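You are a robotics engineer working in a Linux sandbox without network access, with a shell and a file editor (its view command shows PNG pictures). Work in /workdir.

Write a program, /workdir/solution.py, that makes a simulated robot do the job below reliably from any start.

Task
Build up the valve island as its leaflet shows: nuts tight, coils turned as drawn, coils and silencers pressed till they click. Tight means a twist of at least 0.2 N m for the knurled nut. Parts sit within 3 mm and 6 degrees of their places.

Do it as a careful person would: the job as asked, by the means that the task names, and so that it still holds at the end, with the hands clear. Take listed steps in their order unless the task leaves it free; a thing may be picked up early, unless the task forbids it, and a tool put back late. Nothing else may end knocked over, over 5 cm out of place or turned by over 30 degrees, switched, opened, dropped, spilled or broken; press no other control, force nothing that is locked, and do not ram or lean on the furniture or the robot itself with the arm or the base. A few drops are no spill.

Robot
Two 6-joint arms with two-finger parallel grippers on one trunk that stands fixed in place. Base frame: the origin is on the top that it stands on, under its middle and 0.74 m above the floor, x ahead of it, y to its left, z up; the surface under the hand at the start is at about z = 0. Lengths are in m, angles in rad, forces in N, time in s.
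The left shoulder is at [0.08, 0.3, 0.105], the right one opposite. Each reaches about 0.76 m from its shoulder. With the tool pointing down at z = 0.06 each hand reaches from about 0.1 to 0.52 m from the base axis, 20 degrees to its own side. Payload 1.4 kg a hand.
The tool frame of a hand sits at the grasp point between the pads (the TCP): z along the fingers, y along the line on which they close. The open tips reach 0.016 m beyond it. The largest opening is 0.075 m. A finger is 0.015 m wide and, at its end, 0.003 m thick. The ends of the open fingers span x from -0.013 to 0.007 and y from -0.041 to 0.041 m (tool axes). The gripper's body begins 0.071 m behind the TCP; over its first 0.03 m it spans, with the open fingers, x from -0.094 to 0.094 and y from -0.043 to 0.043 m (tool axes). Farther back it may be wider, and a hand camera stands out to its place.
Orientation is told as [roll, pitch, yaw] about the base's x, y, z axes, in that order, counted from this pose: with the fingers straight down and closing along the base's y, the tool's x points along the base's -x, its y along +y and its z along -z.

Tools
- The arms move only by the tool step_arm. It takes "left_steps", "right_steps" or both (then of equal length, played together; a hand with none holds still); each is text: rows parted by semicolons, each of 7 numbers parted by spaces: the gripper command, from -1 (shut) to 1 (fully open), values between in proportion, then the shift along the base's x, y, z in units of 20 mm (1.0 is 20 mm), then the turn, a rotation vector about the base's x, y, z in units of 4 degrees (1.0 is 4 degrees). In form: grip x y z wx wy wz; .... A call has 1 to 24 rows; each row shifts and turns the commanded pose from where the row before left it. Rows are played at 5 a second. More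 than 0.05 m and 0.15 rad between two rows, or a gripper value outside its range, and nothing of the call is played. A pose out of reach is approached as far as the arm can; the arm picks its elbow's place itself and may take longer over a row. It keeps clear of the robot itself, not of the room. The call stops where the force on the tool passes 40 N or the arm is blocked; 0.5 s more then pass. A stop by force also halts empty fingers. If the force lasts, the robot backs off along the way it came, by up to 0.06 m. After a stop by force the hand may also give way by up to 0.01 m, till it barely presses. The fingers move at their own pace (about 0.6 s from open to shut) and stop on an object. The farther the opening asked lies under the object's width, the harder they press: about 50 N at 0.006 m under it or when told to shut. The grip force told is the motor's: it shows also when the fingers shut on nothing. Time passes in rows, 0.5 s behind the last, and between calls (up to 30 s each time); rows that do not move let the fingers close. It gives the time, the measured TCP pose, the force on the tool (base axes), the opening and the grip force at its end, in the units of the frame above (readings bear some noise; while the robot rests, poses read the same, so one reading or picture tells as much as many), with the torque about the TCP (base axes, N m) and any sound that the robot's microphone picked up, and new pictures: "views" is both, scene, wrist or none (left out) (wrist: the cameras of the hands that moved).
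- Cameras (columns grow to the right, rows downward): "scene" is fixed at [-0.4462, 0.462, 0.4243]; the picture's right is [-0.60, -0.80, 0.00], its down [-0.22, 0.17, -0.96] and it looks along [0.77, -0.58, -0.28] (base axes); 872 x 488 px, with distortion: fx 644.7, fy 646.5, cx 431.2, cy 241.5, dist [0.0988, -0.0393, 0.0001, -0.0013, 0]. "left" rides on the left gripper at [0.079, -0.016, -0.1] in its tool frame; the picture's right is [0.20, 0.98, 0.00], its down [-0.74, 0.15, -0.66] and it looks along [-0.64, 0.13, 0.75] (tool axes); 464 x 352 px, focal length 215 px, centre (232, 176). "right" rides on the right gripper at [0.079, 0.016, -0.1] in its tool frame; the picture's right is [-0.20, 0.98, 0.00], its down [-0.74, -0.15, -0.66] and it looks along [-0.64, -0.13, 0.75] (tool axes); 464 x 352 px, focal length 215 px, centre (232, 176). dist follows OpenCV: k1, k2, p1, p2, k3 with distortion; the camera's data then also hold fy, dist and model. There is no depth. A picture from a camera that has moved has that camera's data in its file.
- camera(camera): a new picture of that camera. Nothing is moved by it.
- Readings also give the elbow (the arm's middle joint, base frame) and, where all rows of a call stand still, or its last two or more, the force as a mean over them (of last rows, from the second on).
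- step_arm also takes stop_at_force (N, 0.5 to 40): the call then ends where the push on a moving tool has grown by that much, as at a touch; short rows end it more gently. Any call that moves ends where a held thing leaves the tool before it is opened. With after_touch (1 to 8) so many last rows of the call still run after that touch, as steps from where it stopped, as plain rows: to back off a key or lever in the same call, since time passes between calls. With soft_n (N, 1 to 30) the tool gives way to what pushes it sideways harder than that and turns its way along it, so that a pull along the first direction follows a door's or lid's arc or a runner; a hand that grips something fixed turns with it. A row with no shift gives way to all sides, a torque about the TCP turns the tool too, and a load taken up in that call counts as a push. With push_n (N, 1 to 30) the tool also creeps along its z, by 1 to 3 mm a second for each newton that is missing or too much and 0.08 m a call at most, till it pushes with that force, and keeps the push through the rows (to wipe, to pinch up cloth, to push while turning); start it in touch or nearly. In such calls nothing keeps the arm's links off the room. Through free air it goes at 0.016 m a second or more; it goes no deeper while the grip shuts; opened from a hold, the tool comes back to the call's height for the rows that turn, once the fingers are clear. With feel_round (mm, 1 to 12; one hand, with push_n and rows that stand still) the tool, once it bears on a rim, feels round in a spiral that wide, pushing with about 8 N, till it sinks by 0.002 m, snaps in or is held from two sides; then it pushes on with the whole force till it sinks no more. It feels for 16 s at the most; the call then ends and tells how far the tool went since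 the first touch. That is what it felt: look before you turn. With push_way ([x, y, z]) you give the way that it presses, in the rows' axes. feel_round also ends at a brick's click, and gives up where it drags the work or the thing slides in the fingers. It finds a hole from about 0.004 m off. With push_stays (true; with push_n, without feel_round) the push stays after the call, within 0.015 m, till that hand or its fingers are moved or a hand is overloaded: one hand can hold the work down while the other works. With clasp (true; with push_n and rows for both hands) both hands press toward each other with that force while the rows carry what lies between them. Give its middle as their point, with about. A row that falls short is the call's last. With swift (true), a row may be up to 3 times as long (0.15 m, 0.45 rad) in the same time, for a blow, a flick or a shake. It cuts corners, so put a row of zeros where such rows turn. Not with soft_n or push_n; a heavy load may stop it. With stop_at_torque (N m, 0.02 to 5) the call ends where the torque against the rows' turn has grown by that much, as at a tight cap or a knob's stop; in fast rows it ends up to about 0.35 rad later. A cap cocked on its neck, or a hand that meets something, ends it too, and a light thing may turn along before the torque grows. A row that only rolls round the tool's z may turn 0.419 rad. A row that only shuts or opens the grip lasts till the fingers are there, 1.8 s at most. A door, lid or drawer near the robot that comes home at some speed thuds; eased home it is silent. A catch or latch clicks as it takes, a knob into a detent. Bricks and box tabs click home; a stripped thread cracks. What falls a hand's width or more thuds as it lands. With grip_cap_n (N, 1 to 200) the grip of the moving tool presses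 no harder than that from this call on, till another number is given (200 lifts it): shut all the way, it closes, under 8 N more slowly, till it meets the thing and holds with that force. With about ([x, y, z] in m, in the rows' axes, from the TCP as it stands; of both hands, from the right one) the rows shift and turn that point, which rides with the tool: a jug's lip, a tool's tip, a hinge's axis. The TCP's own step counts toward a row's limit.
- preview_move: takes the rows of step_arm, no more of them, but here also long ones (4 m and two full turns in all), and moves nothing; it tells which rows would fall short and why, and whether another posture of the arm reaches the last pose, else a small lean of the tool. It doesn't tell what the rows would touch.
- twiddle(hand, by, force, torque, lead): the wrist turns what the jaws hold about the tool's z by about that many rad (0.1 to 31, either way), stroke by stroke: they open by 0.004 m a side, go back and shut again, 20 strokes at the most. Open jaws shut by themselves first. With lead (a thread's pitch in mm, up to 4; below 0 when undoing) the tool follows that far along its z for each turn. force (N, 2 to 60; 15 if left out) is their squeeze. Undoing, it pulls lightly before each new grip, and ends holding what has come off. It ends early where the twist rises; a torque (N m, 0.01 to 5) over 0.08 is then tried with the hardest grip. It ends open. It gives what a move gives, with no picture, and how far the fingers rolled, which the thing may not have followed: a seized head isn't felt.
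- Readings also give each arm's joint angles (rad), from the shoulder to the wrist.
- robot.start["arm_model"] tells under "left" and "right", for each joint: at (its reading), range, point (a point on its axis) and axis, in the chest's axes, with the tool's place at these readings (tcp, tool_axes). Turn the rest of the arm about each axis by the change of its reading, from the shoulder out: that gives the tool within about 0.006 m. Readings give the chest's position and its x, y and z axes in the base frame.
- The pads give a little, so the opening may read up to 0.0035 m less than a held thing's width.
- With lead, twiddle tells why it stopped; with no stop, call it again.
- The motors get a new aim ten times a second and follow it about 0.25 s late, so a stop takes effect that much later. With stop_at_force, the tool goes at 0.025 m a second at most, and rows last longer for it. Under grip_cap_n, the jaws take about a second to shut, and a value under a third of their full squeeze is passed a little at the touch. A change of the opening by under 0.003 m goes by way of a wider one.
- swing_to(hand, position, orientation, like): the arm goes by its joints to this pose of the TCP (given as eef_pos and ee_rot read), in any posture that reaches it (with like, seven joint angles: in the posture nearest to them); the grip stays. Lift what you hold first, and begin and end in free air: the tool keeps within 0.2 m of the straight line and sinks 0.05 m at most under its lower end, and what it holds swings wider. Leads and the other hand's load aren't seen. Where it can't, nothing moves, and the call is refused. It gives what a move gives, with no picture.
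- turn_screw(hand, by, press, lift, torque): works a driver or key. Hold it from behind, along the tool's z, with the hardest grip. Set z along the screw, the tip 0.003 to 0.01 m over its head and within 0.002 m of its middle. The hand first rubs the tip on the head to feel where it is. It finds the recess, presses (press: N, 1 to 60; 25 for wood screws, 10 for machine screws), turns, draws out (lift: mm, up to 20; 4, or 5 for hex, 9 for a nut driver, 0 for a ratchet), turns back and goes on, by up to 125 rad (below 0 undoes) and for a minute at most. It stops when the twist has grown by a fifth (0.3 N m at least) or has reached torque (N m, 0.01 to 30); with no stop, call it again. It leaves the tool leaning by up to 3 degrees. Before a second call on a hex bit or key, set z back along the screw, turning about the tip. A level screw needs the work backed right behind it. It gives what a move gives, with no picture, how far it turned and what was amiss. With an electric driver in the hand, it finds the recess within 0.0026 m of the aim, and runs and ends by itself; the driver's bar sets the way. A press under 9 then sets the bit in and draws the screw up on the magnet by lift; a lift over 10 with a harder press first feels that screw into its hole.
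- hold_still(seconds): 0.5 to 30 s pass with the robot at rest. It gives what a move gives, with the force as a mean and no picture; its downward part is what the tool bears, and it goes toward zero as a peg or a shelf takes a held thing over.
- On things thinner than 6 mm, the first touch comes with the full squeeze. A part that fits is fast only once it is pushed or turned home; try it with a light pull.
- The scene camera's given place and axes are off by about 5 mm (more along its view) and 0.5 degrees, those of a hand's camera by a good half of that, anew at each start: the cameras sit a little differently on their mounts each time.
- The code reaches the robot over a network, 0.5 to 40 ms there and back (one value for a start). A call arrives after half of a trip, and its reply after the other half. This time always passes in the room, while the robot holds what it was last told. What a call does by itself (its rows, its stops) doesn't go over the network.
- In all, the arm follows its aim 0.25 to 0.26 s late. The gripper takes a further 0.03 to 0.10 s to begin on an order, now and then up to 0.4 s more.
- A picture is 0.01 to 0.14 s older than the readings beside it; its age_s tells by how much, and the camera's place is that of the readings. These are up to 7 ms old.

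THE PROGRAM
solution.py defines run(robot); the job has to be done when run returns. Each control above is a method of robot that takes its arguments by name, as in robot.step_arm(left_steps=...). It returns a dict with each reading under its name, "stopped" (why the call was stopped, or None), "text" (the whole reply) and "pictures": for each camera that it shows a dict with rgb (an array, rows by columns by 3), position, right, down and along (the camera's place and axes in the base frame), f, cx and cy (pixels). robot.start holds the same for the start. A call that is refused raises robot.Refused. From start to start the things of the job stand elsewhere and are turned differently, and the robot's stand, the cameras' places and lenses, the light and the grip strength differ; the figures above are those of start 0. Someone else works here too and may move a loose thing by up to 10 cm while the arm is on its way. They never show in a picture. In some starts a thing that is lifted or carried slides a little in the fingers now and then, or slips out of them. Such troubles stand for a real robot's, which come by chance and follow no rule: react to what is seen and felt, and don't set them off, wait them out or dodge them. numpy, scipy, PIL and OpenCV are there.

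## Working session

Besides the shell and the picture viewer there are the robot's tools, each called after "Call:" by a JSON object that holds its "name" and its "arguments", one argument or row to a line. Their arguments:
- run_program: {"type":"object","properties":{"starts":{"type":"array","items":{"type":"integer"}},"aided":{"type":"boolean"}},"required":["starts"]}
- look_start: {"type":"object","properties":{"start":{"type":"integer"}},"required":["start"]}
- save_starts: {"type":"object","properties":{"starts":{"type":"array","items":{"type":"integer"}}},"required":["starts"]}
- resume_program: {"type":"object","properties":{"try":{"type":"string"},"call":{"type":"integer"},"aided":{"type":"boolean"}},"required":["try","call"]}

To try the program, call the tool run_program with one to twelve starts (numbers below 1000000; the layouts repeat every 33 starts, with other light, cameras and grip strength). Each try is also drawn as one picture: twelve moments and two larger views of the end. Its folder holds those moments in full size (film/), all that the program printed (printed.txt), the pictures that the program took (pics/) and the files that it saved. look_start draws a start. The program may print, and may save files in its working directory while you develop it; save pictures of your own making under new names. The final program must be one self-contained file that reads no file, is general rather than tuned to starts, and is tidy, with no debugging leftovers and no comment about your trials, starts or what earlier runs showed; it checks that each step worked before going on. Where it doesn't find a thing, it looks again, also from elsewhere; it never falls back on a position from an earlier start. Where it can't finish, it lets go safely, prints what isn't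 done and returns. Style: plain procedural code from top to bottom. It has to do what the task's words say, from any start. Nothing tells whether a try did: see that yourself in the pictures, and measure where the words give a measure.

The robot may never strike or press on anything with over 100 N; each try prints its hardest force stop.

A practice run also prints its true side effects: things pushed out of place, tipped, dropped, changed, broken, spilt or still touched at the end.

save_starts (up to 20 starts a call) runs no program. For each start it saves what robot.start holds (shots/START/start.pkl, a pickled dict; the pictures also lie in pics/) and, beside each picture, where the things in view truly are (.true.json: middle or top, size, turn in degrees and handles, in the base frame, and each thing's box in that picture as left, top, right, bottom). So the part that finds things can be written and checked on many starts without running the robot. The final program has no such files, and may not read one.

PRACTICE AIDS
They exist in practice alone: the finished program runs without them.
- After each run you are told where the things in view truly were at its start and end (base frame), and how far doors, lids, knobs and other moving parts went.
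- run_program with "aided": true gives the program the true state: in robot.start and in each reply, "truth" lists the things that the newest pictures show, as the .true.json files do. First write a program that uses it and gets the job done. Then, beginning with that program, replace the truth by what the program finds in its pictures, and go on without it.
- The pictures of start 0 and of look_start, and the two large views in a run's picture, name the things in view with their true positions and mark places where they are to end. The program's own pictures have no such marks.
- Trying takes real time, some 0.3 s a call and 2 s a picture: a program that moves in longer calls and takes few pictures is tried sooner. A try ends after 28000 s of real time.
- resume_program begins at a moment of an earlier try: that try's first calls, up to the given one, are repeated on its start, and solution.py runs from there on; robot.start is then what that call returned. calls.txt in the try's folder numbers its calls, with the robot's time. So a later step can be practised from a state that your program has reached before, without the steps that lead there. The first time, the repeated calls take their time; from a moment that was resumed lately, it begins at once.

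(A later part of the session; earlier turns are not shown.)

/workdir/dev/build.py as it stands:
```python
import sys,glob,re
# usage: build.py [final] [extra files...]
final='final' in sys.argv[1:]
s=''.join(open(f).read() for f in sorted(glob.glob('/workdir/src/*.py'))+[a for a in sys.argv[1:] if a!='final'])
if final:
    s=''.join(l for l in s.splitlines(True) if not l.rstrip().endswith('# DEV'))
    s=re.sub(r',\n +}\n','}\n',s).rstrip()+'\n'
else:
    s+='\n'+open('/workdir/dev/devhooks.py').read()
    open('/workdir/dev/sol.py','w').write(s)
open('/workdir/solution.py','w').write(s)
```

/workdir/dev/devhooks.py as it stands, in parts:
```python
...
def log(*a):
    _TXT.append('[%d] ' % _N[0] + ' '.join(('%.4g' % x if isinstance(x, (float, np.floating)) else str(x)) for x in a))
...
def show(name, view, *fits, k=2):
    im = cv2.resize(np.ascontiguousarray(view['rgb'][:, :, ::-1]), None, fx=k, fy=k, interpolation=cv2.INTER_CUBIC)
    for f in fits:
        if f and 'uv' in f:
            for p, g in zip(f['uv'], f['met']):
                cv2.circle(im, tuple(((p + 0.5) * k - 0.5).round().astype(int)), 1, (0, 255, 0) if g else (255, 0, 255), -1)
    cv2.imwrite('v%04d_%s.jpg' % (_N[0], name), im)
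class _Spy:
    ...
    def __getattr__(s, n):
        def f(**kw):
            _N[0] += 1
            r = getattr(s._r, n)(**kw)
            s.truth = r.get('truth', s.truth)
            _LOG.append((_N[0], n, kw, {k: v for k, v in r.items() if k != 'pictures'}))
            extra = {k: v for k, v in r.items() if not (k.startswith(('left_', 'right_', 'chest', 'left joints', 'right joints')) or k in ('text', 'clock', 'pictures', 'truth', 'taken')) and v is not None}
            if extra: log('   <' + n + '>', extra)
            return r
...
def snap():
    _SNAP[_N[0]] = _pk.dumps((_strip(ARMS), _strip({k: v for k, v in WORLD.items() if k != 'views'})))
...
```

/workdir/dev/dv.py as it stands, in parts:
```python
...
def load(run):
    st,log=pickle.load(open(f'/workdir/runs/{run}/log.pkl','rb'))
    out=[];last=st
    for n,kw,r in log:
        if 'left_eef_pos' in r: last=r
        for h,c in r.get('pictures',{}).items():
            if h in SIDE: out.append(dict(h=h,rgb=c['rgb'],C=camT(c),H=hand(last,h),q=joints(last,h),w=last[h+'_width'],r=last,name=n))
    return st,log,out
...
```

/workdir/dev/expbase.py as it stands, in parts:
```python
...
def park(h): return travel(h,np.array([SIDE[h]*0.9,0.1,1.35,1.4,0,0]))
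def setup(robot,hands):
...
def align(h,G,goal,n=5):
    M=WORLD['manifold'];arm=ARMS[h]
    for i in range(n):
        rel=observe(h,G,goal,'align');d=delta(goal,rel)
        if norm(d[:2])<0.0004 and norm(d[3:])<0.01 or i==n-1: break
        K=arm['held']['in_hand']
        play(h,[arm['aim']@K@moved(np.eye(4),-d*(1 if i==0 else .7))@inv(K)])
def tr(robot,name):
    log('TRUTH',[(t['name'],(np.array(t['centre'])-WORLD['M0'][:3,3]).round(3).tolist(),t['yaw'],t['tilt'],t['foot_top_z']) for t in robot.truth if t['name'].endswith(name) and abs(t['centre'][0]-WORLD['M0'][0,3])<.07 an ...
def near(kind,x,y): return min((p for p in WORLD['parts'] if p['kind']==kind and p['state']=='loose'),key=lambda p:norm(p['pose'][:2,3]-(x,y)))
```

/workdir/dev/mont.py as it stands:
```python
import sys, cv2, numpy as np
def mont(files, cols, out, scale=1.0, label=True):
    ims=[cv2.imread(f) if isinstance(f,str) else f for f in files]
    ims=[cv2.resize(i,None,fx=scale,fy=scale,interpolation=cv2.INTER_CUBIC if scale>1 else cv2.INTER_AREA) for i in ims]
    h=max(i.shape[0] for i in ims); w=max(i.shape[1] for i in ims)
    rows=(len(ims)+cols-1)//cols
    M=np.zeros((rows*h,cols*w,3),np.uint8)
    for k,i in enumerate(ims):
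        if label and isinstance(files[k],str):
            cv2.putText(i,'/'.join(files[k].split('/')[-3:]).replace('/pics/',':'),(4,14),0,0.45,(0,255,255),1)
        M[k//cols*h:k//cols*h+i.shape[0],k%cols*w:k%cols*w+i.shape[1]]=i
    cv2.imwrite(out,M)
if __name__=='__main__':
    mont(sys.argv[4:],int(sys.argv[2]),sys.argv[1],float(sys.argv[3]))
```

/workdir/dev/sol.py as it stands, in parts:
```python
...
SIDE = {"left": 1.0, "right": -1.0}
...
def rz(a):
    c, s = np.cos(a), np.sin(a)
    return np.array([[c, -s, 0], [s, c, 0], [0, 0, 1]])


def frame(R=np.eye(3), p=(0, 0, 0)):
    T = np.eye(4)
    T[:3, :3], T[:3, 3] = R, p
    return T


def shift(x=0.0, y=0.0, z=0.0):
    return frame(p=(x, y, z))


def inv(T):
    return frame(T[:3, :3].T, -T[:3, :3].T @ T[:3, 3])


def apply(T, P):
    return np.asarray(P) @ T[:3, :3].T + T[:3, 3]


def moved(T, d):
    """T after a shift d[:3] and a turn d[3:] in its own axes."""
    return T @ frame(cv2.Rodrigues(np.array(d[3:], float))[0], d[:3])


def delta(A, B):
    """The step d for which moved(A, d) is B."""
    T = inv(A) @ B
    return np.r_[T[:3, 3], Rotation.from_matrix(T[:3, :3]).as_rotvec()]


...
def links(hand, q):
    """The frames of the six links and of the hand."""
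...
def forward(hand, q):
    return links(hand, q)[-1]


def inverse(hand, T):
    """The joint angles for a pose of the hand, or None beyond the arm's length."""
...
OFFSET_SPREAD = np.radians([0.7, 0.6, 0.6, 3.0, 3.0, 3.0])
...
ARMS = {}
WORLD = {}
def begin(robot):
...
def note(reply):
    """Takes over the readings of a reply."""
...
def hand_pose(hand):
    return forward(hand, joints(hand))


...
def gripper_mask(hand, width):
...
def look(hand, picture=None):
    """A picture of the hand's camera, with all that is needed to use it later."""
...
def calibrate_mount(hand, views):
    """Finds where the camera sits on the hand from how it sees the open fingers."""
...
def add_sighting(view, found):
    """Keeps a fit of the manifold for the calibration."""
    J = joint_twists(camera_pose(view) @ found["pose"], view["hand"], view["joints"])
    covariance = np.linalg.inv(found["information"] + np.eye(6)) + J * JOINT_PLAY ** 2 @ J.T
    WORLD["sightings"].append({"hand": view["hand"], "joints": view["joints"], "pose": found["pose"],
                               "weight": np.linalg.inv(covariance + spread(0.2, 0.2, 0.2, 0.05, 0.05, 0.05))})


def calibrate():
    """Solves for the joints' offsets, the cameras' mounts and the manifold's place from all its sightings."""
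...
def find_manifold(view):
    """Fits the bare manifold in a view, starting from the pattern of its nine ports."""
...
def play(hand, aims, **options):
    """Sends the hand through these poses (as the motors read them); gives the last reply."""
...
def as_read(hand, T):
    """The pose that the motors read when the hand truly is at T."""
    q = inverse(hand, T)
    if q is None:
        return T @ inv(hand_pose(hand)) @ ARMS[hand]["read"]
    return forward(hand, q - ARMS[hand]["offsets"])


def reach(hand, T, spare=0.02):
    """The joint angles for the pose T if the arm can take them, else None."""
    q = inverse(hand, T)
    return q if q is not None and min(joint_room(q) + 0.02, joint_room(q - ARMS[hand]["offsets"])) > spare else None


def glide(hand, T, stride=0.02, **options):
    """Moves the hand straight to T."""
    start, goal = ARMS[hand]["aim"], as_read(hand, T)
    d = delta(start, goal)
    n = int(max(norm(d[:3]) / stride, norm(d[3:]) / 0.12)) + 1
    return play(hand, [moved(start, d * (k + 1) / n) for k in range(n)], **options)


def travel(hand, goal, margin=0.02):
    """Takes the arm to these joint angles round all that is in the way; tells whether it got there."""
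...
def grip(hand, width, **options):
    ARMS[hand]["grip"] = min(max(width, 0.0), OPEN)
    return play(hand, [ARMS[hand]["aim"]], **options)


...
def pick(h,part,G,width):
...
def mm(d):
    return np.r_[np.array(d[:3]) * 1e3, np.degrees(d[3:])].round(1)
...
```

View /tmp/m.jpg

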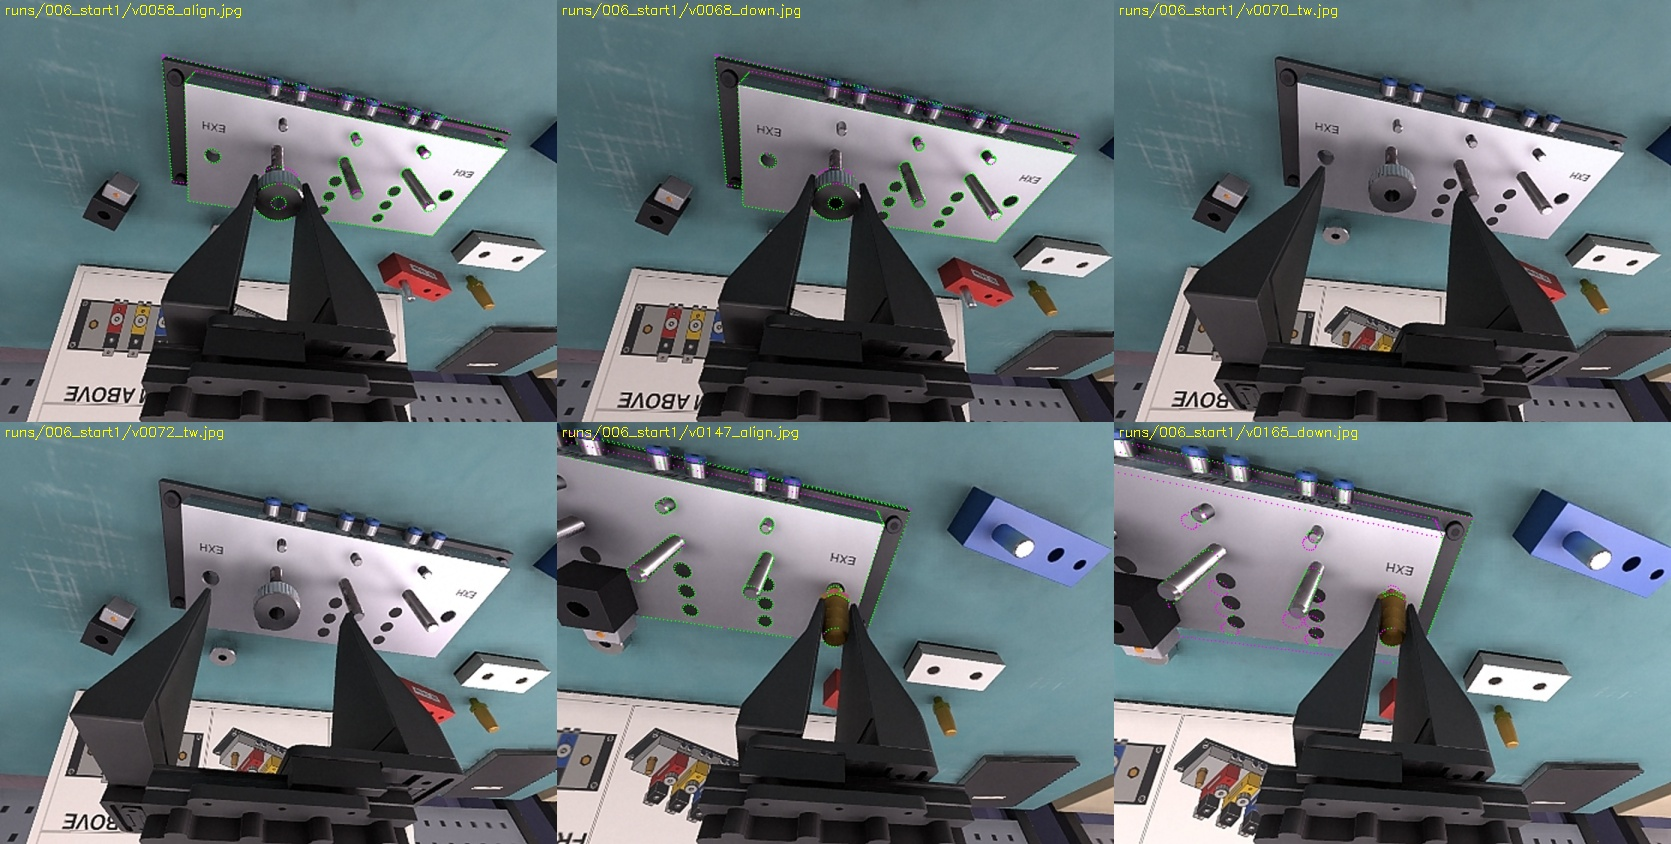

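```bash
cd /workdir
cat dev/exp3.py; sed 's/  */ /g' runs/006_start1/log.txt | awk '/^\[19\]/{p=1} /^\[43\]/{p=0} p' | cut -c1-200 | grep -v 'in hand'; python3 - <<'E'
import json,glob
for s in (9,):
    f=glob.glob(f'/workdir/shots/{s}/pics/*.true.json')
    seen={}
    for g in f:
        d=json.load(open(g))
        d=d if isinstance(d,list) else d.get('things',d)
        for t in d: seen[(t['name'],tuple(t['centre']))]=t['yaw']
    print(seen)
E
```

```text
def run(robot):
    h='left';setup(robot,[h]);M=WORLD['manifold'];arm=ARMS[h]
    part=[p for p in WORLD['parts'] if p['colour']=='blue'][0]
    G=shift(-0.012,0,0.024)
    pick(h,part,G,0.05)
    seat=shift(0,0.05,0)
    travel(h,reach(h,M@seat@shift(z=0.055)@G))
    glide(h,M@seat@shift(z=0.044)@inv(part['in_hand']))
    align(h,G,seat@shift(z=0.044))
    for i in range(12):
        r=play(h,[arm['aim']@shift(z=-0.002),arm['aim']@shift(z=-0.004)])
        observe(h,G,seat,'down');tr(robot,'valve')
        if arm['force'][2]>15: break
    grip(h,0.04);look(h);tr(robot,'valve')
    glide(h,hand_pose(h)@shift(z=0.05));look(h);tr(robot,'valve')
[19] play left 2 {} lag [ 0.8 -0.2 -0.6 -0.3 -0. 0.2] F [-4.1 0.9 -1.4] T [ 0.01 -0.04 0. ] w 0.0751 0
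[20] part valve [ 4.2 4.9 0. 0. 0. -1.7] 0.04762 1
[21] play left 2 {} lag [ 1.5 0.4 2.7 -0.1 0. 0.3] F [ 0.3 -0.1 2. ] T [ 0.03 0.02 -0.03] w 0.0499 0.1
[22] part valve [-0.4 0.5 -0. 0.1 0. 0.4] 0.06838 1
[23] play left 2 {} lag [ 2.3 0.6 1.2 -0.2 0. -0.1] F [-0.3 -0.1 0.9] T [0. 0.01 0.01] w 0.0499 0
[24] play left 1 {} lag [ 1.9 0.4 0.9 -0.2 0. -0.1] F [-0.2 0.7 0.5] T [0.02 0. 0.01] w 0 42.1
[26] play left 3 {} lag [-0.3 -0.1 -1.5 -0.3 0. -0.1] F [-0.5 0. -0.5] T [0.01 0. 0. ] w 0 42.2
[28] play left 22 {} lag [ 1. 0.8 0.3 -0.2 -0.1 0.1] F [ 1. -0.6 1.7] T [-0.02 0.03 0. ] w 0 41.6
[29] play left 1 {} lag [ 0.9 0.3 -0.9 0.1 0.1 -0.1] F [ 2.4 -1.9 0.7] T [-0.01 0.05 0.02] w 0 41.4
[30] align manifold vs kin [ 0.2 -1.1 0.7 -0.2 -0. -0.4] 0.7998 679 PART vs goal [-0.2 1.7 -2.1 0.3 0.7 0.2]
[31] play left 1 {} lag [ 0.7 0.3 -1.1 0.1 0.4 0.2] F [ 1.7 -1.2 -0.1] T [0.03 0.05 0.04] w 0 42
[32] align manifold vs kin [-0.4 -1.6 0.5 -0.3 0.1 -0.2] 0.8107 681 PART vs goal [-0.8 0.8 -0.4 -0.1 -1.3 0. ]
[33] play left 1 {} lag [ 0.8 0.2 -0.5 -0. -0.2 0.2] F [-2.4 1.5 -0.5] T [ 0.03 -0.02 -0.03] w 0 41.6
[34] align manifold vs kin [-0.4 -0.7 0.5 -0.2 0.2 -0.1] 0.8026 667 PART vs goal [-0.8 -0.1 0.7 -0.2 -1.2 -0.2]
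[35] play left 1 {} lag [ 0.6 0. 0.1 0.2 -0.2 0.1] F [-2.1 0.7 -1.1] T [-0.03 -0.03 0. ] w 0 41.5
[36] align manifold vs kin [-0.2 -0.2 0.6 -0.3 0.1 0. ] 0.8347 692 PART vs goal [-0.8 0. 0.8 0.1 -1.1 -0.3]
[37] play left 1 {} lag [ 0.3 0. -0.4 0. -0.1 0.2] F [-2.1 1.1 -1.6] T [ 0.02 0.01 -0.02] w 0 41.6
[38] align manifold vs kin [-0. -0.1 0.5 -0.3 0.1 0.1] 0.8446 701 PART vs goal [-0. -0.2 -0.2 -0. -2.5 0. ]
[39] <step_arm> {'stopped': 'stopped in row 10 (left hand): the force on the tool passed its limit at 52 N (the readings are from after the stop); the commanded pose is now the measured one', 'stops s
[39] play left 12 {} lag [-3. -1.1 34.4 -1.9 0.4 0.3] F [-0.4 1.2 4.3] T [-0.11 -0.05 -0.02] w 0 0.1
[40] <step_arm> {'stops so far': '1, the hardest at 52 N'}
[40] play left 1 {} lag [ 0.4 0. -0.4 0.4 0. 0.4] F [-0.1 0.1 0.3] T [-0.05 0. 0.05] w 0.04 0.1
[41] <step_arm> {'stops so far': '1, the hardest at 52 N'}
[41] play left 3 {} lag [-1. 1.7 -1.2 0.7 0.1 0.1] F [-1.5 1.4 -2.3] T [ 0.01 -0.02 0.03] w 0.04 0
[42] TRUTH []
[42] ======== NUT
{('blue valve', (0.267, 0.205, 0.026)): -99.0, ('yellow valve', (0.195, 0.296, 0.026)): 73.0, ('red valve', (0.394, 0.347, 0.026)): 171.0, ('knurled nut', (0.379, -0.11, 0.008)): -50.0, ('solenoid coil', (0.401, -0.181, 0.013)): -57.0, ('knurled nut', (0.232, -0.239, 0.008)): -76.0, ('solenoid coil', (0.173, -0.199, 0.013)): 64.0, ('solenoid coil', (0.191, -0.413, 0.013)): -109.0, ('silencer', (0.175, 0.041, 0.022)): 65.0, ('silencer', (0.476, 0.231, 0.022)): -29.0, ('silencer stand', (0.365, 0.205, 0.009)): -90.0, ('leaflet', (0.591, -0.126, 0.133)): -97.0, ('notebook', (0.64, 0.45, 0.007)): -82.0}
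```

```bash
cd /workdir && sed -i "s/'text', 'clock', 'pictures', 'truth', 'taken')/'text', 'clock', 'pictures', 'truth', 'taken', 'stops so far')/" dev/devhooks.py && cat > dev/exp5.py <<'E'
def down(h,G,seat,name,fmax,step=0.003,n=14):
    arm=ARMS[h];M=WORLD['manifold']
    for i in range(n):
        r=play(h,[shift(z=-step)@arm['aim']])
        log('  kin',mm(delta(M@seat,hand_pose(h)@arm['held']['in_hand'])))
        if arm['force'][2]>fmax or r['stopped']: break
    show('down',look(h));tr(WORLD['robot'],name)
def run(robot):
    setup(robot,['right','left']);M=WORLD['manifold'];h='left';arm=ARMS[h]
    part=[p for p in WORLD['parts'] if p['colour']=='blue'][0]
    G=shift(-0.012,0,0.024)
    pick(h,part,G,0.05)
    seat=shift(0,0.05,0)
    travel(h,reach(h,M@seat@shift(z=0.055)@G))
    glide(h,M@seat@shift(z=0.044)@inv(part['in_hand']))
    align(h,G,seat@shift(z=0.044),3)
    play(h,[arm['aim']@shift(z=-0.004*i) for i in range(1,13)])
    grip(h,0.04);arm['held']=None;part.update(state='placed',pose=M@seat)
    glide(h,hand_pose(h)@shift(z=0.06));look(h);tr(robot,'valve');park(h)
    log('======== NUT');h='right';arm=ARMS[h]
    part=near('nut',0.232,-0.239);G=shift(-0.002,0,0.0185);part['pose'][:3,:3]=np.eye(3)
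    pick(h,part,G,0.05)
    seat=shift(-0.014,0.05,0.028)@frame(rz(1.0))
    travel(h,reach(h,M@seat@shift(z=0.035)@G))
    glide(h,M@seat@shift(z=0.016)@inv(part['in_hand']))
    align(h,G,seat@shift(z=0.016),3)
    snap()
    down(h,G,seat,'nut',5)
    snap()
    z=0.007;a=0
    def at(a,z): return as_read(h,M@seat@frame(rz(a),(0,0,z))@G)
    grip(h,0,grip_cap_n=20)
    for i in range(22):
        A=np.linspace(a,-1.5,int((a+1.5)/0.135)+2)[1:]
        r=play(h,[at(b,z+(b-a)*0.0002) for b in A],stop_at_torque=0.3)
        d=delta(M@seat,hand_pose(h)@inv(G));z=max(0,z+(d[5]-a)*0.0002)
        log('stroke',i,r['clock'],'z',z,mm(d));v=look(h);tr(robot,'nut')
        if i%3==0 or r['stopped']: show('tw',v)
        if r['stopped']: break
        grip(h,0.032);a=1.5
        play(h,[at(b,z) for b in np.linspace(-1.5,a,24)[1:]])
        grip(h,0)
    snap()
    grip(h,0.032,grip_cap_n=200);arm['held']=None;part.update(state='placed',pose=M@seat)
    glide(h,hand_pose(h)@shift(z=0.04));look(h);tr(robot,'nut')
    log('======== COIL')
    part=near('coil',0.401,-0.181);G=shift(-0.002,0,0.024)
    pick(h,part,G,0.05)
    seat=shift(0.028,0.05,0.028)
    travel(h,reach(h,M@seat@shift(z=0.036)@G))
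    glide(h,M@seat@shift(z=0.028)@inv(part['in_hand']))
    align(h,G,seat@shift(z=0.028),3)
    snap()
    down(h,G,seat,'coil',25,0.003)
    grip(h,0.04);arm['held']=None;part.update(state='placed',pose=M@seat)
    glide(h,hand_pose(h)@shift(z=0.03));show('end',look(h));tr(robot,'coil')
E
python3 dev/build.py dev/expbase.py dev/exp5.py
```

```text
(no output)
```

Call:
{"name": "run_program", "arguments": {
  "starts": [9],
  "aided": true
}}

```text
start 9: the program ran to its end; ended at 102 s after 68 calls; force stops 0; side effects: air nut is still touched; picture: runs/007_start9/film.png
truly, at the start (base frame, m): blue valve middle [0.267, 0.205, 0.026], turned -99.0 degrees; yellow valve middle [0.195, 0.296, 0.026], turned 73.0 degrees; red valve middle [0.394, 0.347, 0.026], turned 171.0 degrees; knurled nut middle [0.379, -0.11, 0.008], turned -50.0 degrees; solenoid coil middle [0.401, -0.181, 0.013], turned -57.0 degrees; knurled nut middle [0.232, -0.239, 0.008], turned -76.0 degrees; solenoid coil middle [0.173, -0.199, 0.013], turned 64.0 degrees; solenoid coil middle [0.191, -0.413, 0.013], turned -109.0 degrees; silencer middle [0.175, 0.041, 0.022], turned 65.0 degrees; silencer middle [0.476, 0.231, 0.022], turned -29.0 degrees; silencer stand middle [0.365, 0.205, 0.009], turned -90.0 degrees; leaflet middle [0.591, -0.126, 0.133], turned -97.0 degrees; notebook middle [0.64, 0.45, 0.007], turned -82.0 degrees
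truly, at the end (base frame, m): blue valve middle [0.29, 0.031, 0.058], turned -89.0 degrees; yellow valve middle [0.195, 0.296, 0.026], turned 73.0 degrees; red valve middle [0.394, 0.347, 0.026], turned 171.0 degrees; knurled nut middle [0.379, -0.11, 0.008], turned -50.0 degrees; solenoid coil middle [0.401, -0.181, 0.013], turned -57.0 degrees; knurled nut middle [0.234, -0.24, 0.067], turned -76.0 degrees; solenoid coil middle [0.173, -0.199, 0.013], turned 64.0 degrees; solenoid coil middle [0.191, -0.413, 0.013], turned -109.0 degrees; silencer middle [0.175, 0.041, 0.022], turned 65.0 degrees; silencer middle [0.476, 0.231, 0.022], turned -29.0 degrees; leaflet middle [0.591, -0.126, 0.133], turned -97.0 degrees; silencer stand middle [0.365, 0.205, 0.009], turned -90.0 degrees
t@shift(z=0.035)@G))
    ~~~~~~^^^^^^^^^^^^^^^^^^^^^^^^^^^^^^^^^^^^
  File "solution.py", line 699, in travel
    stops = route(space, start, goal, margin) or route(space, start, goal, margin / 3)
            ~~~~~^^^^^^^^^^^^^^^^^^^^^^^^^^^^
  File "solution.py", line 622, in route
    ends = [(q, clearance(space, q)) for q in (start, goal)]
                ~~~~~~~~~^^^^^^^^^^
  File "solution.py", line 605, in clearance
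    frames = links(space["hand"], q)
  File "solution.py", line 84, in links
    for p, R in (((0.06, 0.3 * SIDE[hand], 0.105), rz(q[0])), ((0.02, 0, 0), ry(q[1])),
                                                      ~^^^
TypeError: 'NoneType' object is not subscriptable
```

```bash
cd /workdir && grep ' M \[' runs/007_start9/log.txt | cut -c1-200; cd dev && python3 - <<'E'
from sol import *
print('z   : j4 for wrist radius', np.arange(.12,.5,.03))
for z in (0.02,.06,.08,.095,.11,.12,.13,.15):
    print(z,[ (lambda q: None if q is None else round(float(q[3]),2))(inverse('left',shift(0.06+r-0.044,0.3,z))) for r in np.arange(.12,.52,.03)])
E
```

```text
[36] M [13.6 -4.6  0.   0.   0.  -0.9] [array([-0.4 , -0.5 ,  0.57, -4.27, -0.65,  4.66]), array([-1.73,  0.45, -0.13, -1.1 ,  0.48,  1.04])] [3.  5.6 1.9 4.8 0.5 1.3 0.9 2.1 2.4 1.1 2.6 3.6 3.  7.5 3
z   : j4 for wrist radius [0.12 0.15 0.18 0.21 0.24 0.27 0.3  0.33 0.36 0.39 0.42 0.45 0.48]
0.02 [1.06, 0.98, 0.93, 0.9, 0.89, 0.89, 0.91, 0.94, 0.98, 1.03, 1.1, 1.18, 1.3, 1.54]
0.06 [1.25, 1.17, 1.11, 1.08, 1.06, 1.06, 1.07, 1.09, 1.12, 1.17, 1.24, 1.33, 1.47, None]
0.08 [1.33, 1.25, 1.2, 1.16, 1.14, 1.14, 1.14, 1.17, 1.2, 1.25, 1.32, 1.41, 1.58, None]
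0.095 [1.39, 1.32, 1.26, 1.22, 1.2, 1.2, 1.2, 1.22, 1.26, 1.31, 1.38, 1.48, 1.71, None]
0.11 [1.44, 1.37, 1.32, 1.29, 1.26, 1.26, 1.26, 1.28, 1.32, 1.37, 1.44, 1.55, None, None]
0.12 [1.48, 1.41, 1.36, 1.33, 1.3, 1.3, 1.3, 1.32, 1.36, 1.41, 1.48, 1.61, None, None]
0.13 [1.52, 1.45, 1.4, 1.37, 1.34, 1.34, 1.34, 1.36, 1.4, 1.45, 1.53, 1.67, None, None]
0.15 [1.59, 1.53, 1.48, 1.44, 1.42, 1.42, 1.42, 1.44, 1.48, 1.54, 1.63, 1.89, None, None]
```

```bash
cd /workdir && grep -h -E ' M \[|mount' runs/005_start9/log.txt runs/006_start1/log.txt runs/007_start9/log.txt | cut -c1-250; grep -E 'part |in hand by' runs/007_start9/log.txt | cut -c1-200; grep -E 'part |in hand by' runs/005_start9/log.txt | cut -c1-200; cat dev/c8.py | head -80
```

```text
[17] mount left 0.9952 [ 2.48 -1.8  -4.77 -1.06  0.89  0.2 ] [0.04 0.06 0.03 0.41 0.22 0.28]
[17] M [17.7 -4.9 -0.   0.   0.  -0.8] [array([ 0.02,  0.13, -0.31, -4.03, -0.59,  4.47]), array([0., 0., 0., 0., 0., 0.])] [4.1 9.7 3.4 0.7 0.9 5.3 0.6 3.9]
[17] mount left 1 [-0.56 -1.47 -4.6   1.35  0.76 -0.08] [0.06 0.06 0.02 0.35 0.31 0.19]
[17] M [ 8.1 -9.6 -0.   0.   0.  -0.8] [array([ 0.01,  0.02, -0.02, -2.18, -3.83,  2.59]), array([0., 0., 0., 0., 0., 0.])] [ 3.3 29.4 18.9  5.3  2.   0.6  2.2  3.8]
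[17] mount right 0.9865 [-1.44  3.36  2.72 -0.86  1.91  3.82] [0.04 0.03 0.01 0.39 0.29 0.19]
[36] mount left 0.9952 [ 2.49 -1.78 -4.74 -0.88  0.68  0.16] [0.07 0.07 0.03 0.47 0.54 0.24]
[36] M [13.6 -4.6  0.   0.   0.  -0.9] [array([-0.4 , -0.5 ,  0.57, -4.27, -0.65,  4.66]), array([-1.73,  0.45, -0.13, -1.1 ,  0.48,  1.04])] [3.  5.6 1.9 4.8 0.5 1.3 0.9 2.1 2.4 1.1 2.6 3.6 3.  7.5 3.5 7.1]
[38] part valve [-2.8 -0.  -1.4  0.2  0.1 -0.4] 0.9573 1
[40] part valve [ 0.1 -1.  -1.5  0.1  0.1 -0.1] 0.9649 1
[42] in hand by kin [ 1.1 -0.4  0.1  0.1  0.1 -0.2]
[61] part nut [-3.  -2.4 -0.1 -0.   0.  -0. ] 0.7841 1
[63] part nut [ 0.3 -0.3 -0.3  0.   0.1  0. ] 0.77 1
[65] in hand by kin [-0.3  0.4  0.2  0.  -0.1  0.3]
[19] part valve [-3.1  1.1 -0.9  0.4  0.1 -0.5] 0.9621 1
[21] part valve [ 0.6 -1.1 -1.2  0.2  0.   0. ] 0.9702 1
[23] in hand by kin [ 0.   0.4  0.8  0.  -0.2 -0.1]
from dv import *
from edge import *
def bp(u,v,x):
    o=MOUNT['left'][:3,3];d=MOUNT['left'][:3,:3]@[(u-231.5)/F,(v-175.5)/F,1];return (o+d*(x/1000-o[0])/d[0])*1000
G={}
def add(n,p):
    for a,v in zip('xyz',p): G[n+a]=float(v)

for n,p in dict(to=(-6.3,2.6,-14),ti=(-6,0,-14.5),heel=(9,0,-13),k1=(-6.7,7.3,14),k2=(-6.5,23.5,50),ot=(-5.5,24,60),bk=(48,2,34)).items(): add(n+'A',p);add(n+'B',p)
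for n,p in dict(itA=(-5,3.9,60.4),obA=(43.9,24,61),c1B=(-5.7,-30,62.6),c2B=(-5.8,23.7,67.6),r=(3,0,68.9)).items(): add(n,p)
add('e1',(-3,0,74.8));add('e2',(-3,0,77.8))
def grip(g,w):
    def P(n,s):
        n+='A' if s<0 else 'B'
        return np.array([g[n+'x'],s*(w*500+g[n+'y']),g[n+'z']])/1000
    m=[]
    for s in (-1,1):
        m+=[('line',P(a,s),P(b,s)) for a,b in (('to','ti'),('to','k1'),('k1','k2'),('k2','ot'))]
        if w>0.05 or s==1 and w>0.015: m+=[('line',P(a,s),P(b,s)) for a,b in (('ti','heel'),('heel','bk'))]
    m+=[('line',P('ot',-1),P('it',-1))]
    if w>0.05: m+=[('line',P('ot',-1),P('ob',-1))]
    c=P('c1',1);e=P('c2',1);k=np.array([c[0],e[1],c[2]])
    m+=[('line',c,k),('line',k,e)]
    for n,a,b in (('r',-w*500,-35+w*500-5),):
        if b>a+5: m+=[('line',np.array([g[n+'x'],a,g[n+'z']])/1000,np.array([g[n+'x'],b,g[n+'z']])/1000)]
    return m
S_=np.diag([1,-1,1,1.]);Fl=np.diag([-1,1,1,1.]);print(delta(MOUNT['left'],S_@MOUNT['right']@Fl))
cams=[]
for run in ('004_start1','004_start14','004_start0','004_start9'):
    st,log,V=load(run)
    for h in SIDE:
        W=[v for v in V if v['h']==h]
        cams.append(dict(h=h,n=run,ims=[(prep(v['rgb']),v['w'],v['rgb']) for v in W[-5:]+W[:40:10]]))
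for s in range(20):
    if s in (0,1,9,14): continue
    st=pickle.load(open(f'../shots/{s}/start.pkl','rb'))
    for h in SIDE: cams.append(dict(h=h,n=s,ims=[(prep(st['pictures'][h]['rgb']),st[h+'_width'],st['pictures'][h]['rgb'])]))
sig=np.array([.002]*3+[.003]*3)
for c in cams:
    c['hh']=c['h']
    if c['h']=='right': c['ims']=[(np.ascontiguousarray(a[:,::-1]),w,b[:,::-1]) for a,w,b in c['ims']];c['h']='left'

def Ad(X):
    return np.array([delta(inv(X),inv(move(X,e*1e-5)))/1e-5 for e in np.eye(6)]).T
for c in cams:
    im,w,_=c['ims'][-1]
    best=max((fit(im,None,grip(G,w),inv(move(MOUNT[c['h']],[dx,dy,0,0,0,0])),[.004]*3+[.003]*3,(8,6,4,3)) for dx in (-.004,0,.004) for dy in (-.004,0,.004)),key=lambda r:r[1])
    c['X']=best[0]
keys=list(G);G0=dict(G)
for reach in (4,4,3,3,3,2,2,2,2):
    keep=[]
    for c in cams:
        Js=[];Ks=[];offs=[];ws=[];X=c['X'];eye=inv(X)[:3,3];c['ms']=[]
        for im,w,_ in c['ims']:
            g={**G,'side':SIDE[c['h']]}
            m=measure(im,None,grip(g,w),[],X,reach,step=0.0015,thr=3);c['ms'].append(m)
            Ks.append(np.array([((pix(X,outline(grip({**g,k:G[k]+0.1},w),eye,1,m['cnt'])[0][m['idx']])[0]-m['uv'])*m['n']).sum(1)/0.1 for k in keys]).T);Js.append(jac(m,X));offs.append(m['off']);ws.append(m['w'])
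        keep.append([c,dict(off=np.concatenate(offs),w=np.concatenate(ws)),np.vstack(Js),np.vstack(Ks),np.zeros(6)])
    dg=np.zeros(len(keys))
    for inner in range(8):
        N=np.eye(len(keys))*.1;B=np.array([G0[k]-G[k] for k in keys])*.1;tmp=[]
        for c,m,J,K,d in keep:
            w=m['w']/(1+((m['off']-J@d-K@dg)/(reach*.3))**2)**2*(.2 if len(c['ims'])>1 else .4)
            Aj=Ad(c['X'])/sig[:,None];e=delta(MOUNT[c['h']],inv(c['X']))/sig
            Hi=np.linalg.inv(J.T@(J*w[:,None])+Aj.T@Aj);JK=J.T@(K*w[:,None]);Jr=J.T@(w*m['off'])-Aj.T@e
            N+=K.T@(K*w[:,None])-JK.T@Hi@JK;B+=K.T@(w*m['off'])-JK.T@Hi@Jr;tmp.append((Hi,JK,Jr))
        dg=np.linalg.solve(N,B)
        for k,(Hi,JK,Jr) in zip(keep,tmp): k[4]=Hi@(Jr-JK@dg)
    for c,m,J,K,d in keep: c['X']=move(c['X'],d)
    for k,x in zip(keys,dg): G[k]+=x
print({k[:-1]:tuple(round(float(G[k[:-1]+a]),1) for a in 'xyz') for k in G if k[-1]=='x'})
D=np.array([delta(MOUNT[c['h']],inv(c['X'])) for c in cams])*([1e3]*3+[57.3]*3)
print(D[:8].round(2));print(D.mean(0),D.std(0))
pickle.dump((G,[(c['n'],c['hh'],inv(c['X'])) for c in cams]),open('c8.pkl','wb'))
mont([draw((np.clip(cams[i]['ims'][j][2]*1.8,0,255)).astype(np.uint8),[cams[i]['ms'][j]],2)[240:,80:840] for i,j in ((0,1),(2,4),(3,1),(20,0))],2,'../pics/m1.png')
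```

```bash
cd /workdir/dev && sed -n 1,51p dv.py | cut -c1-170 | head -40; cat > t1.py <<'E'
import pickle,sys
from sol import *
import dv
out={}
for run in ('004_start1','004_start14','004_start0','004_start9'):
    st,lg,V=dv.load(run)
    class R: start=st
    begin(R)
    print(run,len(V),V[0].keys())
    break
E
python3 t1.py
```

```text
import sys; sys.path.insert(0,'/workdir/dev')
import pickle, cv2, numpy as np, json
from kin import *
from mont import mont
np.set_printoptions(precision=4,suppress=True,linewidth=170)
def load(run):
    st,log=pickle.load(open(f'/workdir/runs/{run}/log.pkl','rb'))
    out=[];last=st
    for n,kw,r in log:
        if 'left_eef_pos' in r: last=r
        for h,c in r.get('pictures',{}).items():
            if h in SIDE: out.append(dict(h=h,rgb=c['rgb'],C=camT(c),H=hand(last,h),q=joints(last,h),w=last[h+'_width'],r=last,name=n))
    return st,log,out
def rect(rgb,C,z,x0,x1,y0,y1,res):
    xs=np.arange(x1,x0,-res);ys=np.arange(y1,y0,-res)
    X,Y=np.meshgrid(xs,ys,indexing='ij')
    uv,d=proj(C,np.stack([X.ravel(),Y.ravel(),np.full(X.size,z)],1))
    uv[d<0]=-10
    return cv2.remap(rgb,uv.reshape(*X.shape,2).astype(np.float32),None,cv2.INTER_CUBIC)
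def bgr(a): return np.ascontiguousarray(a[:,:,::-1])
def dark_ellipses(rgb):
    g=cv2.GaussianBlur(rgb.max(2),(0,0),0.7)
    out=[]
    for t in (25,35,48,65,85,110,140):
        cs,_=cv2.findContours((g<t).astype(np.uint8),cv2.RETR_LIST,cv2.CHAIN_APPROX_NONE)
        for c in cs:
            if not 10<len(c)<150 or cv2.contourArea(c,True)>0: continue
            (u,v),(a,b),th=cv2.fitEllipse(c)
            if a<3 or b>3*a: continue
            d=(c[:,0]-[u,v])@rz(np.radians(th))[:2,:2]/[a/2,b/2]
            err=np.std(np.hypot(*d.T))*np.sqrt(a*b)/2
            if err>0.4: continue
            if any(np.hypot(u-o[0],v-o[1])<3 for o in out): continue
            out.append((u,v,a,b,th))
    res=[]
    gf=g.astype(np.float32)
    for u,v,a,b,th in out:
        ok=True
        for it in range(2):
            an=np.linspace(0,2*np.pi,32,endpoint=False)
004_start1 62 dict_keys(['h', 'rgb', 'C', 'H', 'q', 'w', 'r', 'name'])
```

```bash
cd /workdir/dev && cat > off.py <<'E'
import pickle,sys
import sol
from sol import *
import dv
def views(run):
    st,lg,V=dv.load(run)
    class R: start=st
    begin(R);W=[]
    for v in V:
        note(v['r']);W.append(look(v['h'],v))
    for h in SIDE: calibrate_mount(h,[w for w in W if w['hand']==h and w['width']>0.07][:8])
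    for w in W: w['mask']=gripper_mask(w['hand'],w['width'])
    s=[t for t in st['truth'] if t['name']=='silencer stand'][0]['centre']
    return st,W,shift(s[0]-0.075,s[1]-0.225,0.032)
E
cat > t1.py <<'E'
from off import *
out={}
for run in ('004_start1','004_start14','004_start0','004_start9'):
    st,W,M0=views(run);WORLD['manifold']=M0
    for w in W:
        f=find_manifold(w)
        if f: add_sighting(w,f)
    calibrate()
    print(run,len(W),len(WORLD['sightings']),mm(delta(M0,WORLD['manifold'])),[np.degrees(a['offsets']) for a in ARMS.values()],np.median([s['misfit'] for s in WORLD['sightings']]))
    out[run]=(M0,list(WORLD['sightings']),{h:a['finger_mount'] for h,a in ARMS.items()})
pickle.dump(out,open('t1.pkl','wb'))
E
python3 t1.py; cat > t2.py <<'E'
from sol import *
import pickle
D=pickle.load(open('t1.pkl','rb'))
q0=np.array([0,.436,1.267,1.443,0,0])
for run,(M0,S,mounts) in D.items():
  for h in SIDE:
    s=[x for x in S if x['hand']==h and x['misfit']<100]
    if len(s)<6: continue
    L=[np.linalg.cholesky(x['weight']).T for x in s]
    for base,js in ((1e-5,1),(1e-5,10),(.02,1)):
        def res(p):
            r=[l@delta(shift(*p[12:15])@forward(h,x['joints']+p[:6])@moved(mounts[h],p[6:12])@x['pose'],M0) for l,x in zip(L,s)]
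            return np.r_[np.ravel(r),p[:6]/OFFSET_SPREAD/js,p[6:9]/.0005,p[9:12]/.003,p[12:]/base]
        o=least_squares(res,np.zeros(15),x_scale=.01);p=o.x
        print(run,h,len(s),'cost/n %.2f'%(2*o.cost/len(s)),np.degrees(p[:6]),'base',p[12:]*1e3,'tcp err at home',(shift(*p[12:])@forward(h,q0+p[:6])-forward(h,q0))[:3,3]*1e3)
E
python3 t2.py
```

```text
004_start1 62 62 [11.5 -7.   0.2  0.   0.  -0.3] [array([ 0.8353,  0.4226, -0.5262, -2.1561, -3.8762,  2.3456]), array([-0.9785,  0.6806,  0.1274, -0.2214, -0.5529,  4.0069])] 5.070463112440377
004_start14 90 89 [ 2.3  2.4 -0.3  0.   0.   0.1] [array([-0.3182,  0.6489, -0.0809, -0.0425,  2.1476, -1.3825]), array([-0.5049,  0.886 , -0.2604,  0.4284, -0.0384, -1.572 ])] 7.510877851831827
004_start0 90 90 [ 3.9 -5.  -0.2  0.   0.  -1.2] [array([-1.7317,  0.728 , -0.4757, -2.226 ,  2.0941,  0.4796]), array([-1.532 ,  0.1262,  0.2551,  0.2009, -0.0183, -0.5155])] 4.2580803254974775
004_start9 90 90 [14.5 -6.4 -0.1  0.   0.  -1.1] [array([-0.363 , -0.0132, -0.0444, -4.1797, -0.7162,  4.5156]), array([-2.0069,  0.2133,  0.4135, -1.3931,  0.5839,  1.1215])] 4.812118653389728
004_start1 left 45 cost/n 53.13 [ 1.17 -2.2   2.92 -2.71 -3.93  2.38] base [-0.01  0.01 -0.  ] tcp err at home [-0.38 -6.35  0.03]
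004_start1 left 45 cost/n 52.17 [ 1.17 -2.22  3.   -2.78 -3.94  2.39] base [-0.01  0.01 -0.  ] tcp err at home [-0.38 -6.38 -0.2 ]
004_start1 left 45 cost/n 9.00 [ 1.09  0.54 -1.06 -1.72 -3.89  2.45] base [-12.17   5.99  -1.99] tcp err at home [-0.53 -0.51 -1.83]
004_start1 right 17 cost/n 9.11 [ 0.73  0.95 -0.26 -0.18 -0.98  2.82] base [-0.  0.  0.] tcp err at home [ 2.19 -0.7  -4.44]
004_start1 right 17 cost/n 8.83 [ 0.73  0.96 -0.28 -0.17 -0.98  2.83] base [-0. -0.  0.] tcp err at home [ 2.22 -0.7  -4.44]
004_start1 right 17 cost/n 6.67 [-0.34  1.36 -0.04 -0.77 -0.66  3.71] base [-8.07  1.77  4.09] tcp err at home [-4.13 -5.04 -3.94]
004_start14 left 44 cost/n 14.31 [-0.88  0.74 -0.19 -0.02  2.19 -0.91] base [-0. -0.  0.] tcp err at home [ 1.18  1.85 -3.28]
004_start14 left 44 cost/n 14.22 [-0.88  0.75 -0.2  -0.01  2.19 -0.91] base [-0. -0.  0.] tcp err at home [ 1.19  1.85 -3.27]
004_start14 left 44 cost/n 12.02 [ 0.03  0.3  -0.01  0.19  2.11 -1.74] base [-2.8  -4.9  -1.92] tcp err at home [-3.38  2.73 -3.22]
004_start14 right 45 cost/n 9.21 [-0.43  0.17  0.77  0.16 -0.03 -1.72] base [-0. -0. -0.] tcp err at home [-3.48 -1.3  -3.55]
004_start14 right 45 cost/n 9.16 [-0.44  0.17  0.79  0.15 -0.03 -1.72] base [-0. -0. -0.] tcp err at home [-3.48 -1.3  -3.61]
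004_start14 right 45 cost/n 7.98 [-0.81  0.74  0.7  -0.37  0.   -1.39] base [-3.68 -1.07  3.9 ] tcp err at home [-4.47 -4.73 -2.98]
004_start0 left 45 cost/n 18.89 [-2.14 -0.62  1.64 -2.87  2.5   1.89] base [-0.  0. -0.] tcp err at home [ 5.61 -6.99 -4.48]
004_start0 left 45 cost/n 18.45 [-2.14 -0.64  1.68 -2.91  2.5   1.89] base [-0.  0. -0.] tcp err at home [ 5.61 -7.   -4.61]
004_start0 left 45 cost/n 5.86 [-0.41  0.73 -0.08 -2.63  2.07  0.41] base [-13.64  -0.12   2.19] tcp err at home [-1.95  3.08 -3.38]
004_start0 right 45 cost/n 5.73 [-0.32  0.12  0.23  0.23 -0.   -0.53] base [-0.  0. -0.] tcp err at home [-1.77 -1.44 -1.3 ]
004_start0 right 45 cost/n 5.72 [-0.32  0.12  0.23  0.23 -0.   -0.53] base [-0.  0. -0.] tcp err at home [-1.77 -1.45 -1.32]
004_start0 right 45 cost/n 5.67 [-0.42  0.09 -0.16  0.65  0.01 -0.43] base [-0.06  0.61 -1.98] tcp err at home [-2.13 -1.49 -1.36]
004_start9 left 45 cost/n 53.65 [-1.76 -2.91  4.26 -5.48 -0.36  6.69] base [-0.01  0.01 -0.  ] tcp err at home [  5.6  -16.69  -3.13]
004_start9 left 45 cost/n 51.66 [-1.77 -2.94  4.37 -5.58 -0.35  6.71] base [-0.01  0.01 -0.  ] tcp err at home [  5.6  -16.72  -3.43]
004_start9 left 45 cost/n 7.32 [ 0.36  0.25  0.32 -4.82 -0.69  4.85] base [-19.77   4.56   3.73] tcp err at home [-0.36  1.07 -1.89]
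004_start9 right 45 cost/n 16.78 [ 0.49 -0.77  1.84 -1.83  0.5  -0.11] base [-0. -0. -0.] tcp err at home [ 0.42  4.39 -3.76]
004_start9 right 45 cost/n 16.51 [ 0.49 -0.78  1.88 -1.87  0.5  -0.11] base [-0. -0. -0.] tcp err at home [ 0.42  4.41 -3.9 ]
004_start9 right 45 cost/n 7.74 [-0.66  0.46  0.99 -2.23  0.59  0.86] base [-8.86 -0.33  4.42] tcp err at home [-3.08 -3.23 -3.45]
```

```bash
cd /workdir/dev && cat > t2.py <<'E'
from sol import *
import pickle
D=pickle.load(open('t1.pkl','rb'))
q0=np.array([0,.436,1.267,1.443,0,0])
def fk(h,q,p,where,sag):
    F=links(h,q);u=F[0][:3,0]
    q=q+p[:6]
    if sag:
        t=(apply(F[6],(0.03,0,.1))-np.array([F[i][:3,3] for i in (1,2,3)]))@u
        q=q+np.r_[0,p[15:18]*t,0,0]
    F=[np.eye(4)]+links(h,q)
    return shift(*F[where][:3,:3]@p[12:15])@F[-1]
for run,(M0,S,mounts) in D.items():
  for h in SIDE:
    s=[x for x in S if x['hand']==h and x['misfit']<30]
    L=[np.linalg.cholesky(x['weight']).T for x in s]
    for where,sag in ((0,0),(0,1),(1,0),(3,0),(7,0)):
        def res(p):
            r=[l@delta(fk(h,x['joints'],p,where,sag)@moved(mounts[h],p[6:12])@x['pose'],M0) for l,x in zip(L,s)]
            return np.r_[np.ravel(r),p[:6]/OFFSET_SPREAD,p[6:9]/.0005,p[9:12]/.003,p[12:15]/.02,p[15:]/.05]
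        o=least_squares(res,np.zeros(18),x_scale=.01);p=o.x
        if where==0: print(run[4:],h,len(s),sag,'cost/n %.2f'%(2*o.cost/len(s)),np.degrees(p[:6]),'base',p[12:15]*1e3,'home',(fk(h,q0,p,where,sag)-forward(h,q0))[:3,3]*1e3,np.degrees(p[15:]) if sag else '')
        else: print('      ',where,'%.2f'%(2*o.cost/len(s)),end='\n' if where==7 else '')
E
python3 t2.py
```

```text
start1 left 44 0 cost/n 8.21 [ 1.08  0.5  -0.93 -1.84 -3.9   2.47] base [-12.14   6.11  -1.7 ] home [-0.53 -0.5  -1.88] 
start1 left 44 1 cost/n 8.19 [ 1.09  0.62 -1.05 -1.83 -3.9   2.46] base [-12.31   6.15  -1.7 ] home [-0.51 -0.41 -1.67] [-0.36  0.28  0.34]
       1 24.80       3 26.99       7 47.03
start1 right 17 0 cost/n 6.67 [-0.34  1.36 -0.04 -0.77 -0.66  3.71] base [-8.07  1.77  4.09] home [-4.13 -5.04 -3.94] 
start1 right 17 1 cost/n 6.36 [-0.32  0.6  -0.59 -0.72 -0.67  3.69] base [-7.82  1.88  3.78] home [-3.71 -4.79 -2.89] [1.71 1.9  0.23]
       1 8.80       3 8.95       7 9.00
start14 left 41 0 cost/n 9.67 [-0.06  0.43 -0.29  0.31  2.16 -1.68] base [-2.94 -4.22 -1.7 ] home [-2.97  3.02 -2.64] 
start14 left 41 1 cost/n 9.33 [-0.07  0.94 -0.95 -0.01  2.18 -1.65] base [-3.56 -3.41 -0.  ] home [-2.    3.76 -2.09] [-1.05  2.82  2.99]
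       1 11.21       3 11.24       7 11.38
start14 right 44 0 cost/n 7.20 [-0.78  0.77  0.69 -0.42 -0.04 -1.42] base [-3.77 -1.27  3.97] home [-4.32 -4.87 -3.08] 
start14 right 44 1 cost/n 7.05 [-0.76  0.34  0.41 -0.42 -0.04 -1.44] base [-3.44 -1.02  3.68] home [-3.92 -4.48 -2.97] [0.96 1.26 2.53]
       1 7.54       3 7.91       7 8.41
start0 left 44 0 cost/n 5.05 [-0.43  0.82 -0.19 -2.6   2.08  0.42] base [-13.74   0.25   2.32] home [-1.73  3.35 -3.39] 
start0 left 44 1 cost/n 5.04 [-0.43  0.87 -0.03 -2.64  2.08  0.42] base [-13.73   0.28   2.32] home [-1.56  3.36 -3.55] [-0.11 -0.61  1.19]
       1 10.14       3 10.40       7 16.76
start0 right 44 0 cost/n 4.97 [-0.41  0.05 -0.32  0.83 -0.03 -0.42] base [ 0.03  0.79 -3.02] home [-2.24 -1.39 -1.46] 
start0 right 44 1 cost/n 4.90 [-0.4   0.28 -0.45  0.83 -0.03 -0.43] base [-0.16  0.56 -3.07] home [-1.94 -1.54 -1.18] [-0.67  0.13  2.08]
       1 4.89       3 5.03       7 5.04
start9 left 43 0 cost/n 5.25 [ 0.39  0.25  0.19 -4.67 -0.64  4.8 ] base [-19.95   4.1    2.83] home [-0.67  0.99 -2.19] 
start9 left 43 1 cost/n 5.22 [ 0.39  0.18 -0.04 -4.73 -0.64  4.8 ] base [-19.96   4.11   3.05] home [-0.43  1.01 -2.03] [0.19 1.03 0.89]
       1 20.60       3 22.55       7 49.27
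start9 right 43 0 cost/n 6.43 [-0.72  0.54  0.71 -2.04  0.56  0.91] base [-9.46 -0.26  3.61] home [-3.39 -3.65 -3.55] 
start9 right 43 1 cost/n 6.26 [-0.71  0.66  0.14 -2.38  0.55  0.91] base [-9.71 -0.62  5.29] home [-2.8  -3.98 -3.14] [-0.17  3.18  1.17]
       1 12.36       3 12.55       7 15.72
```

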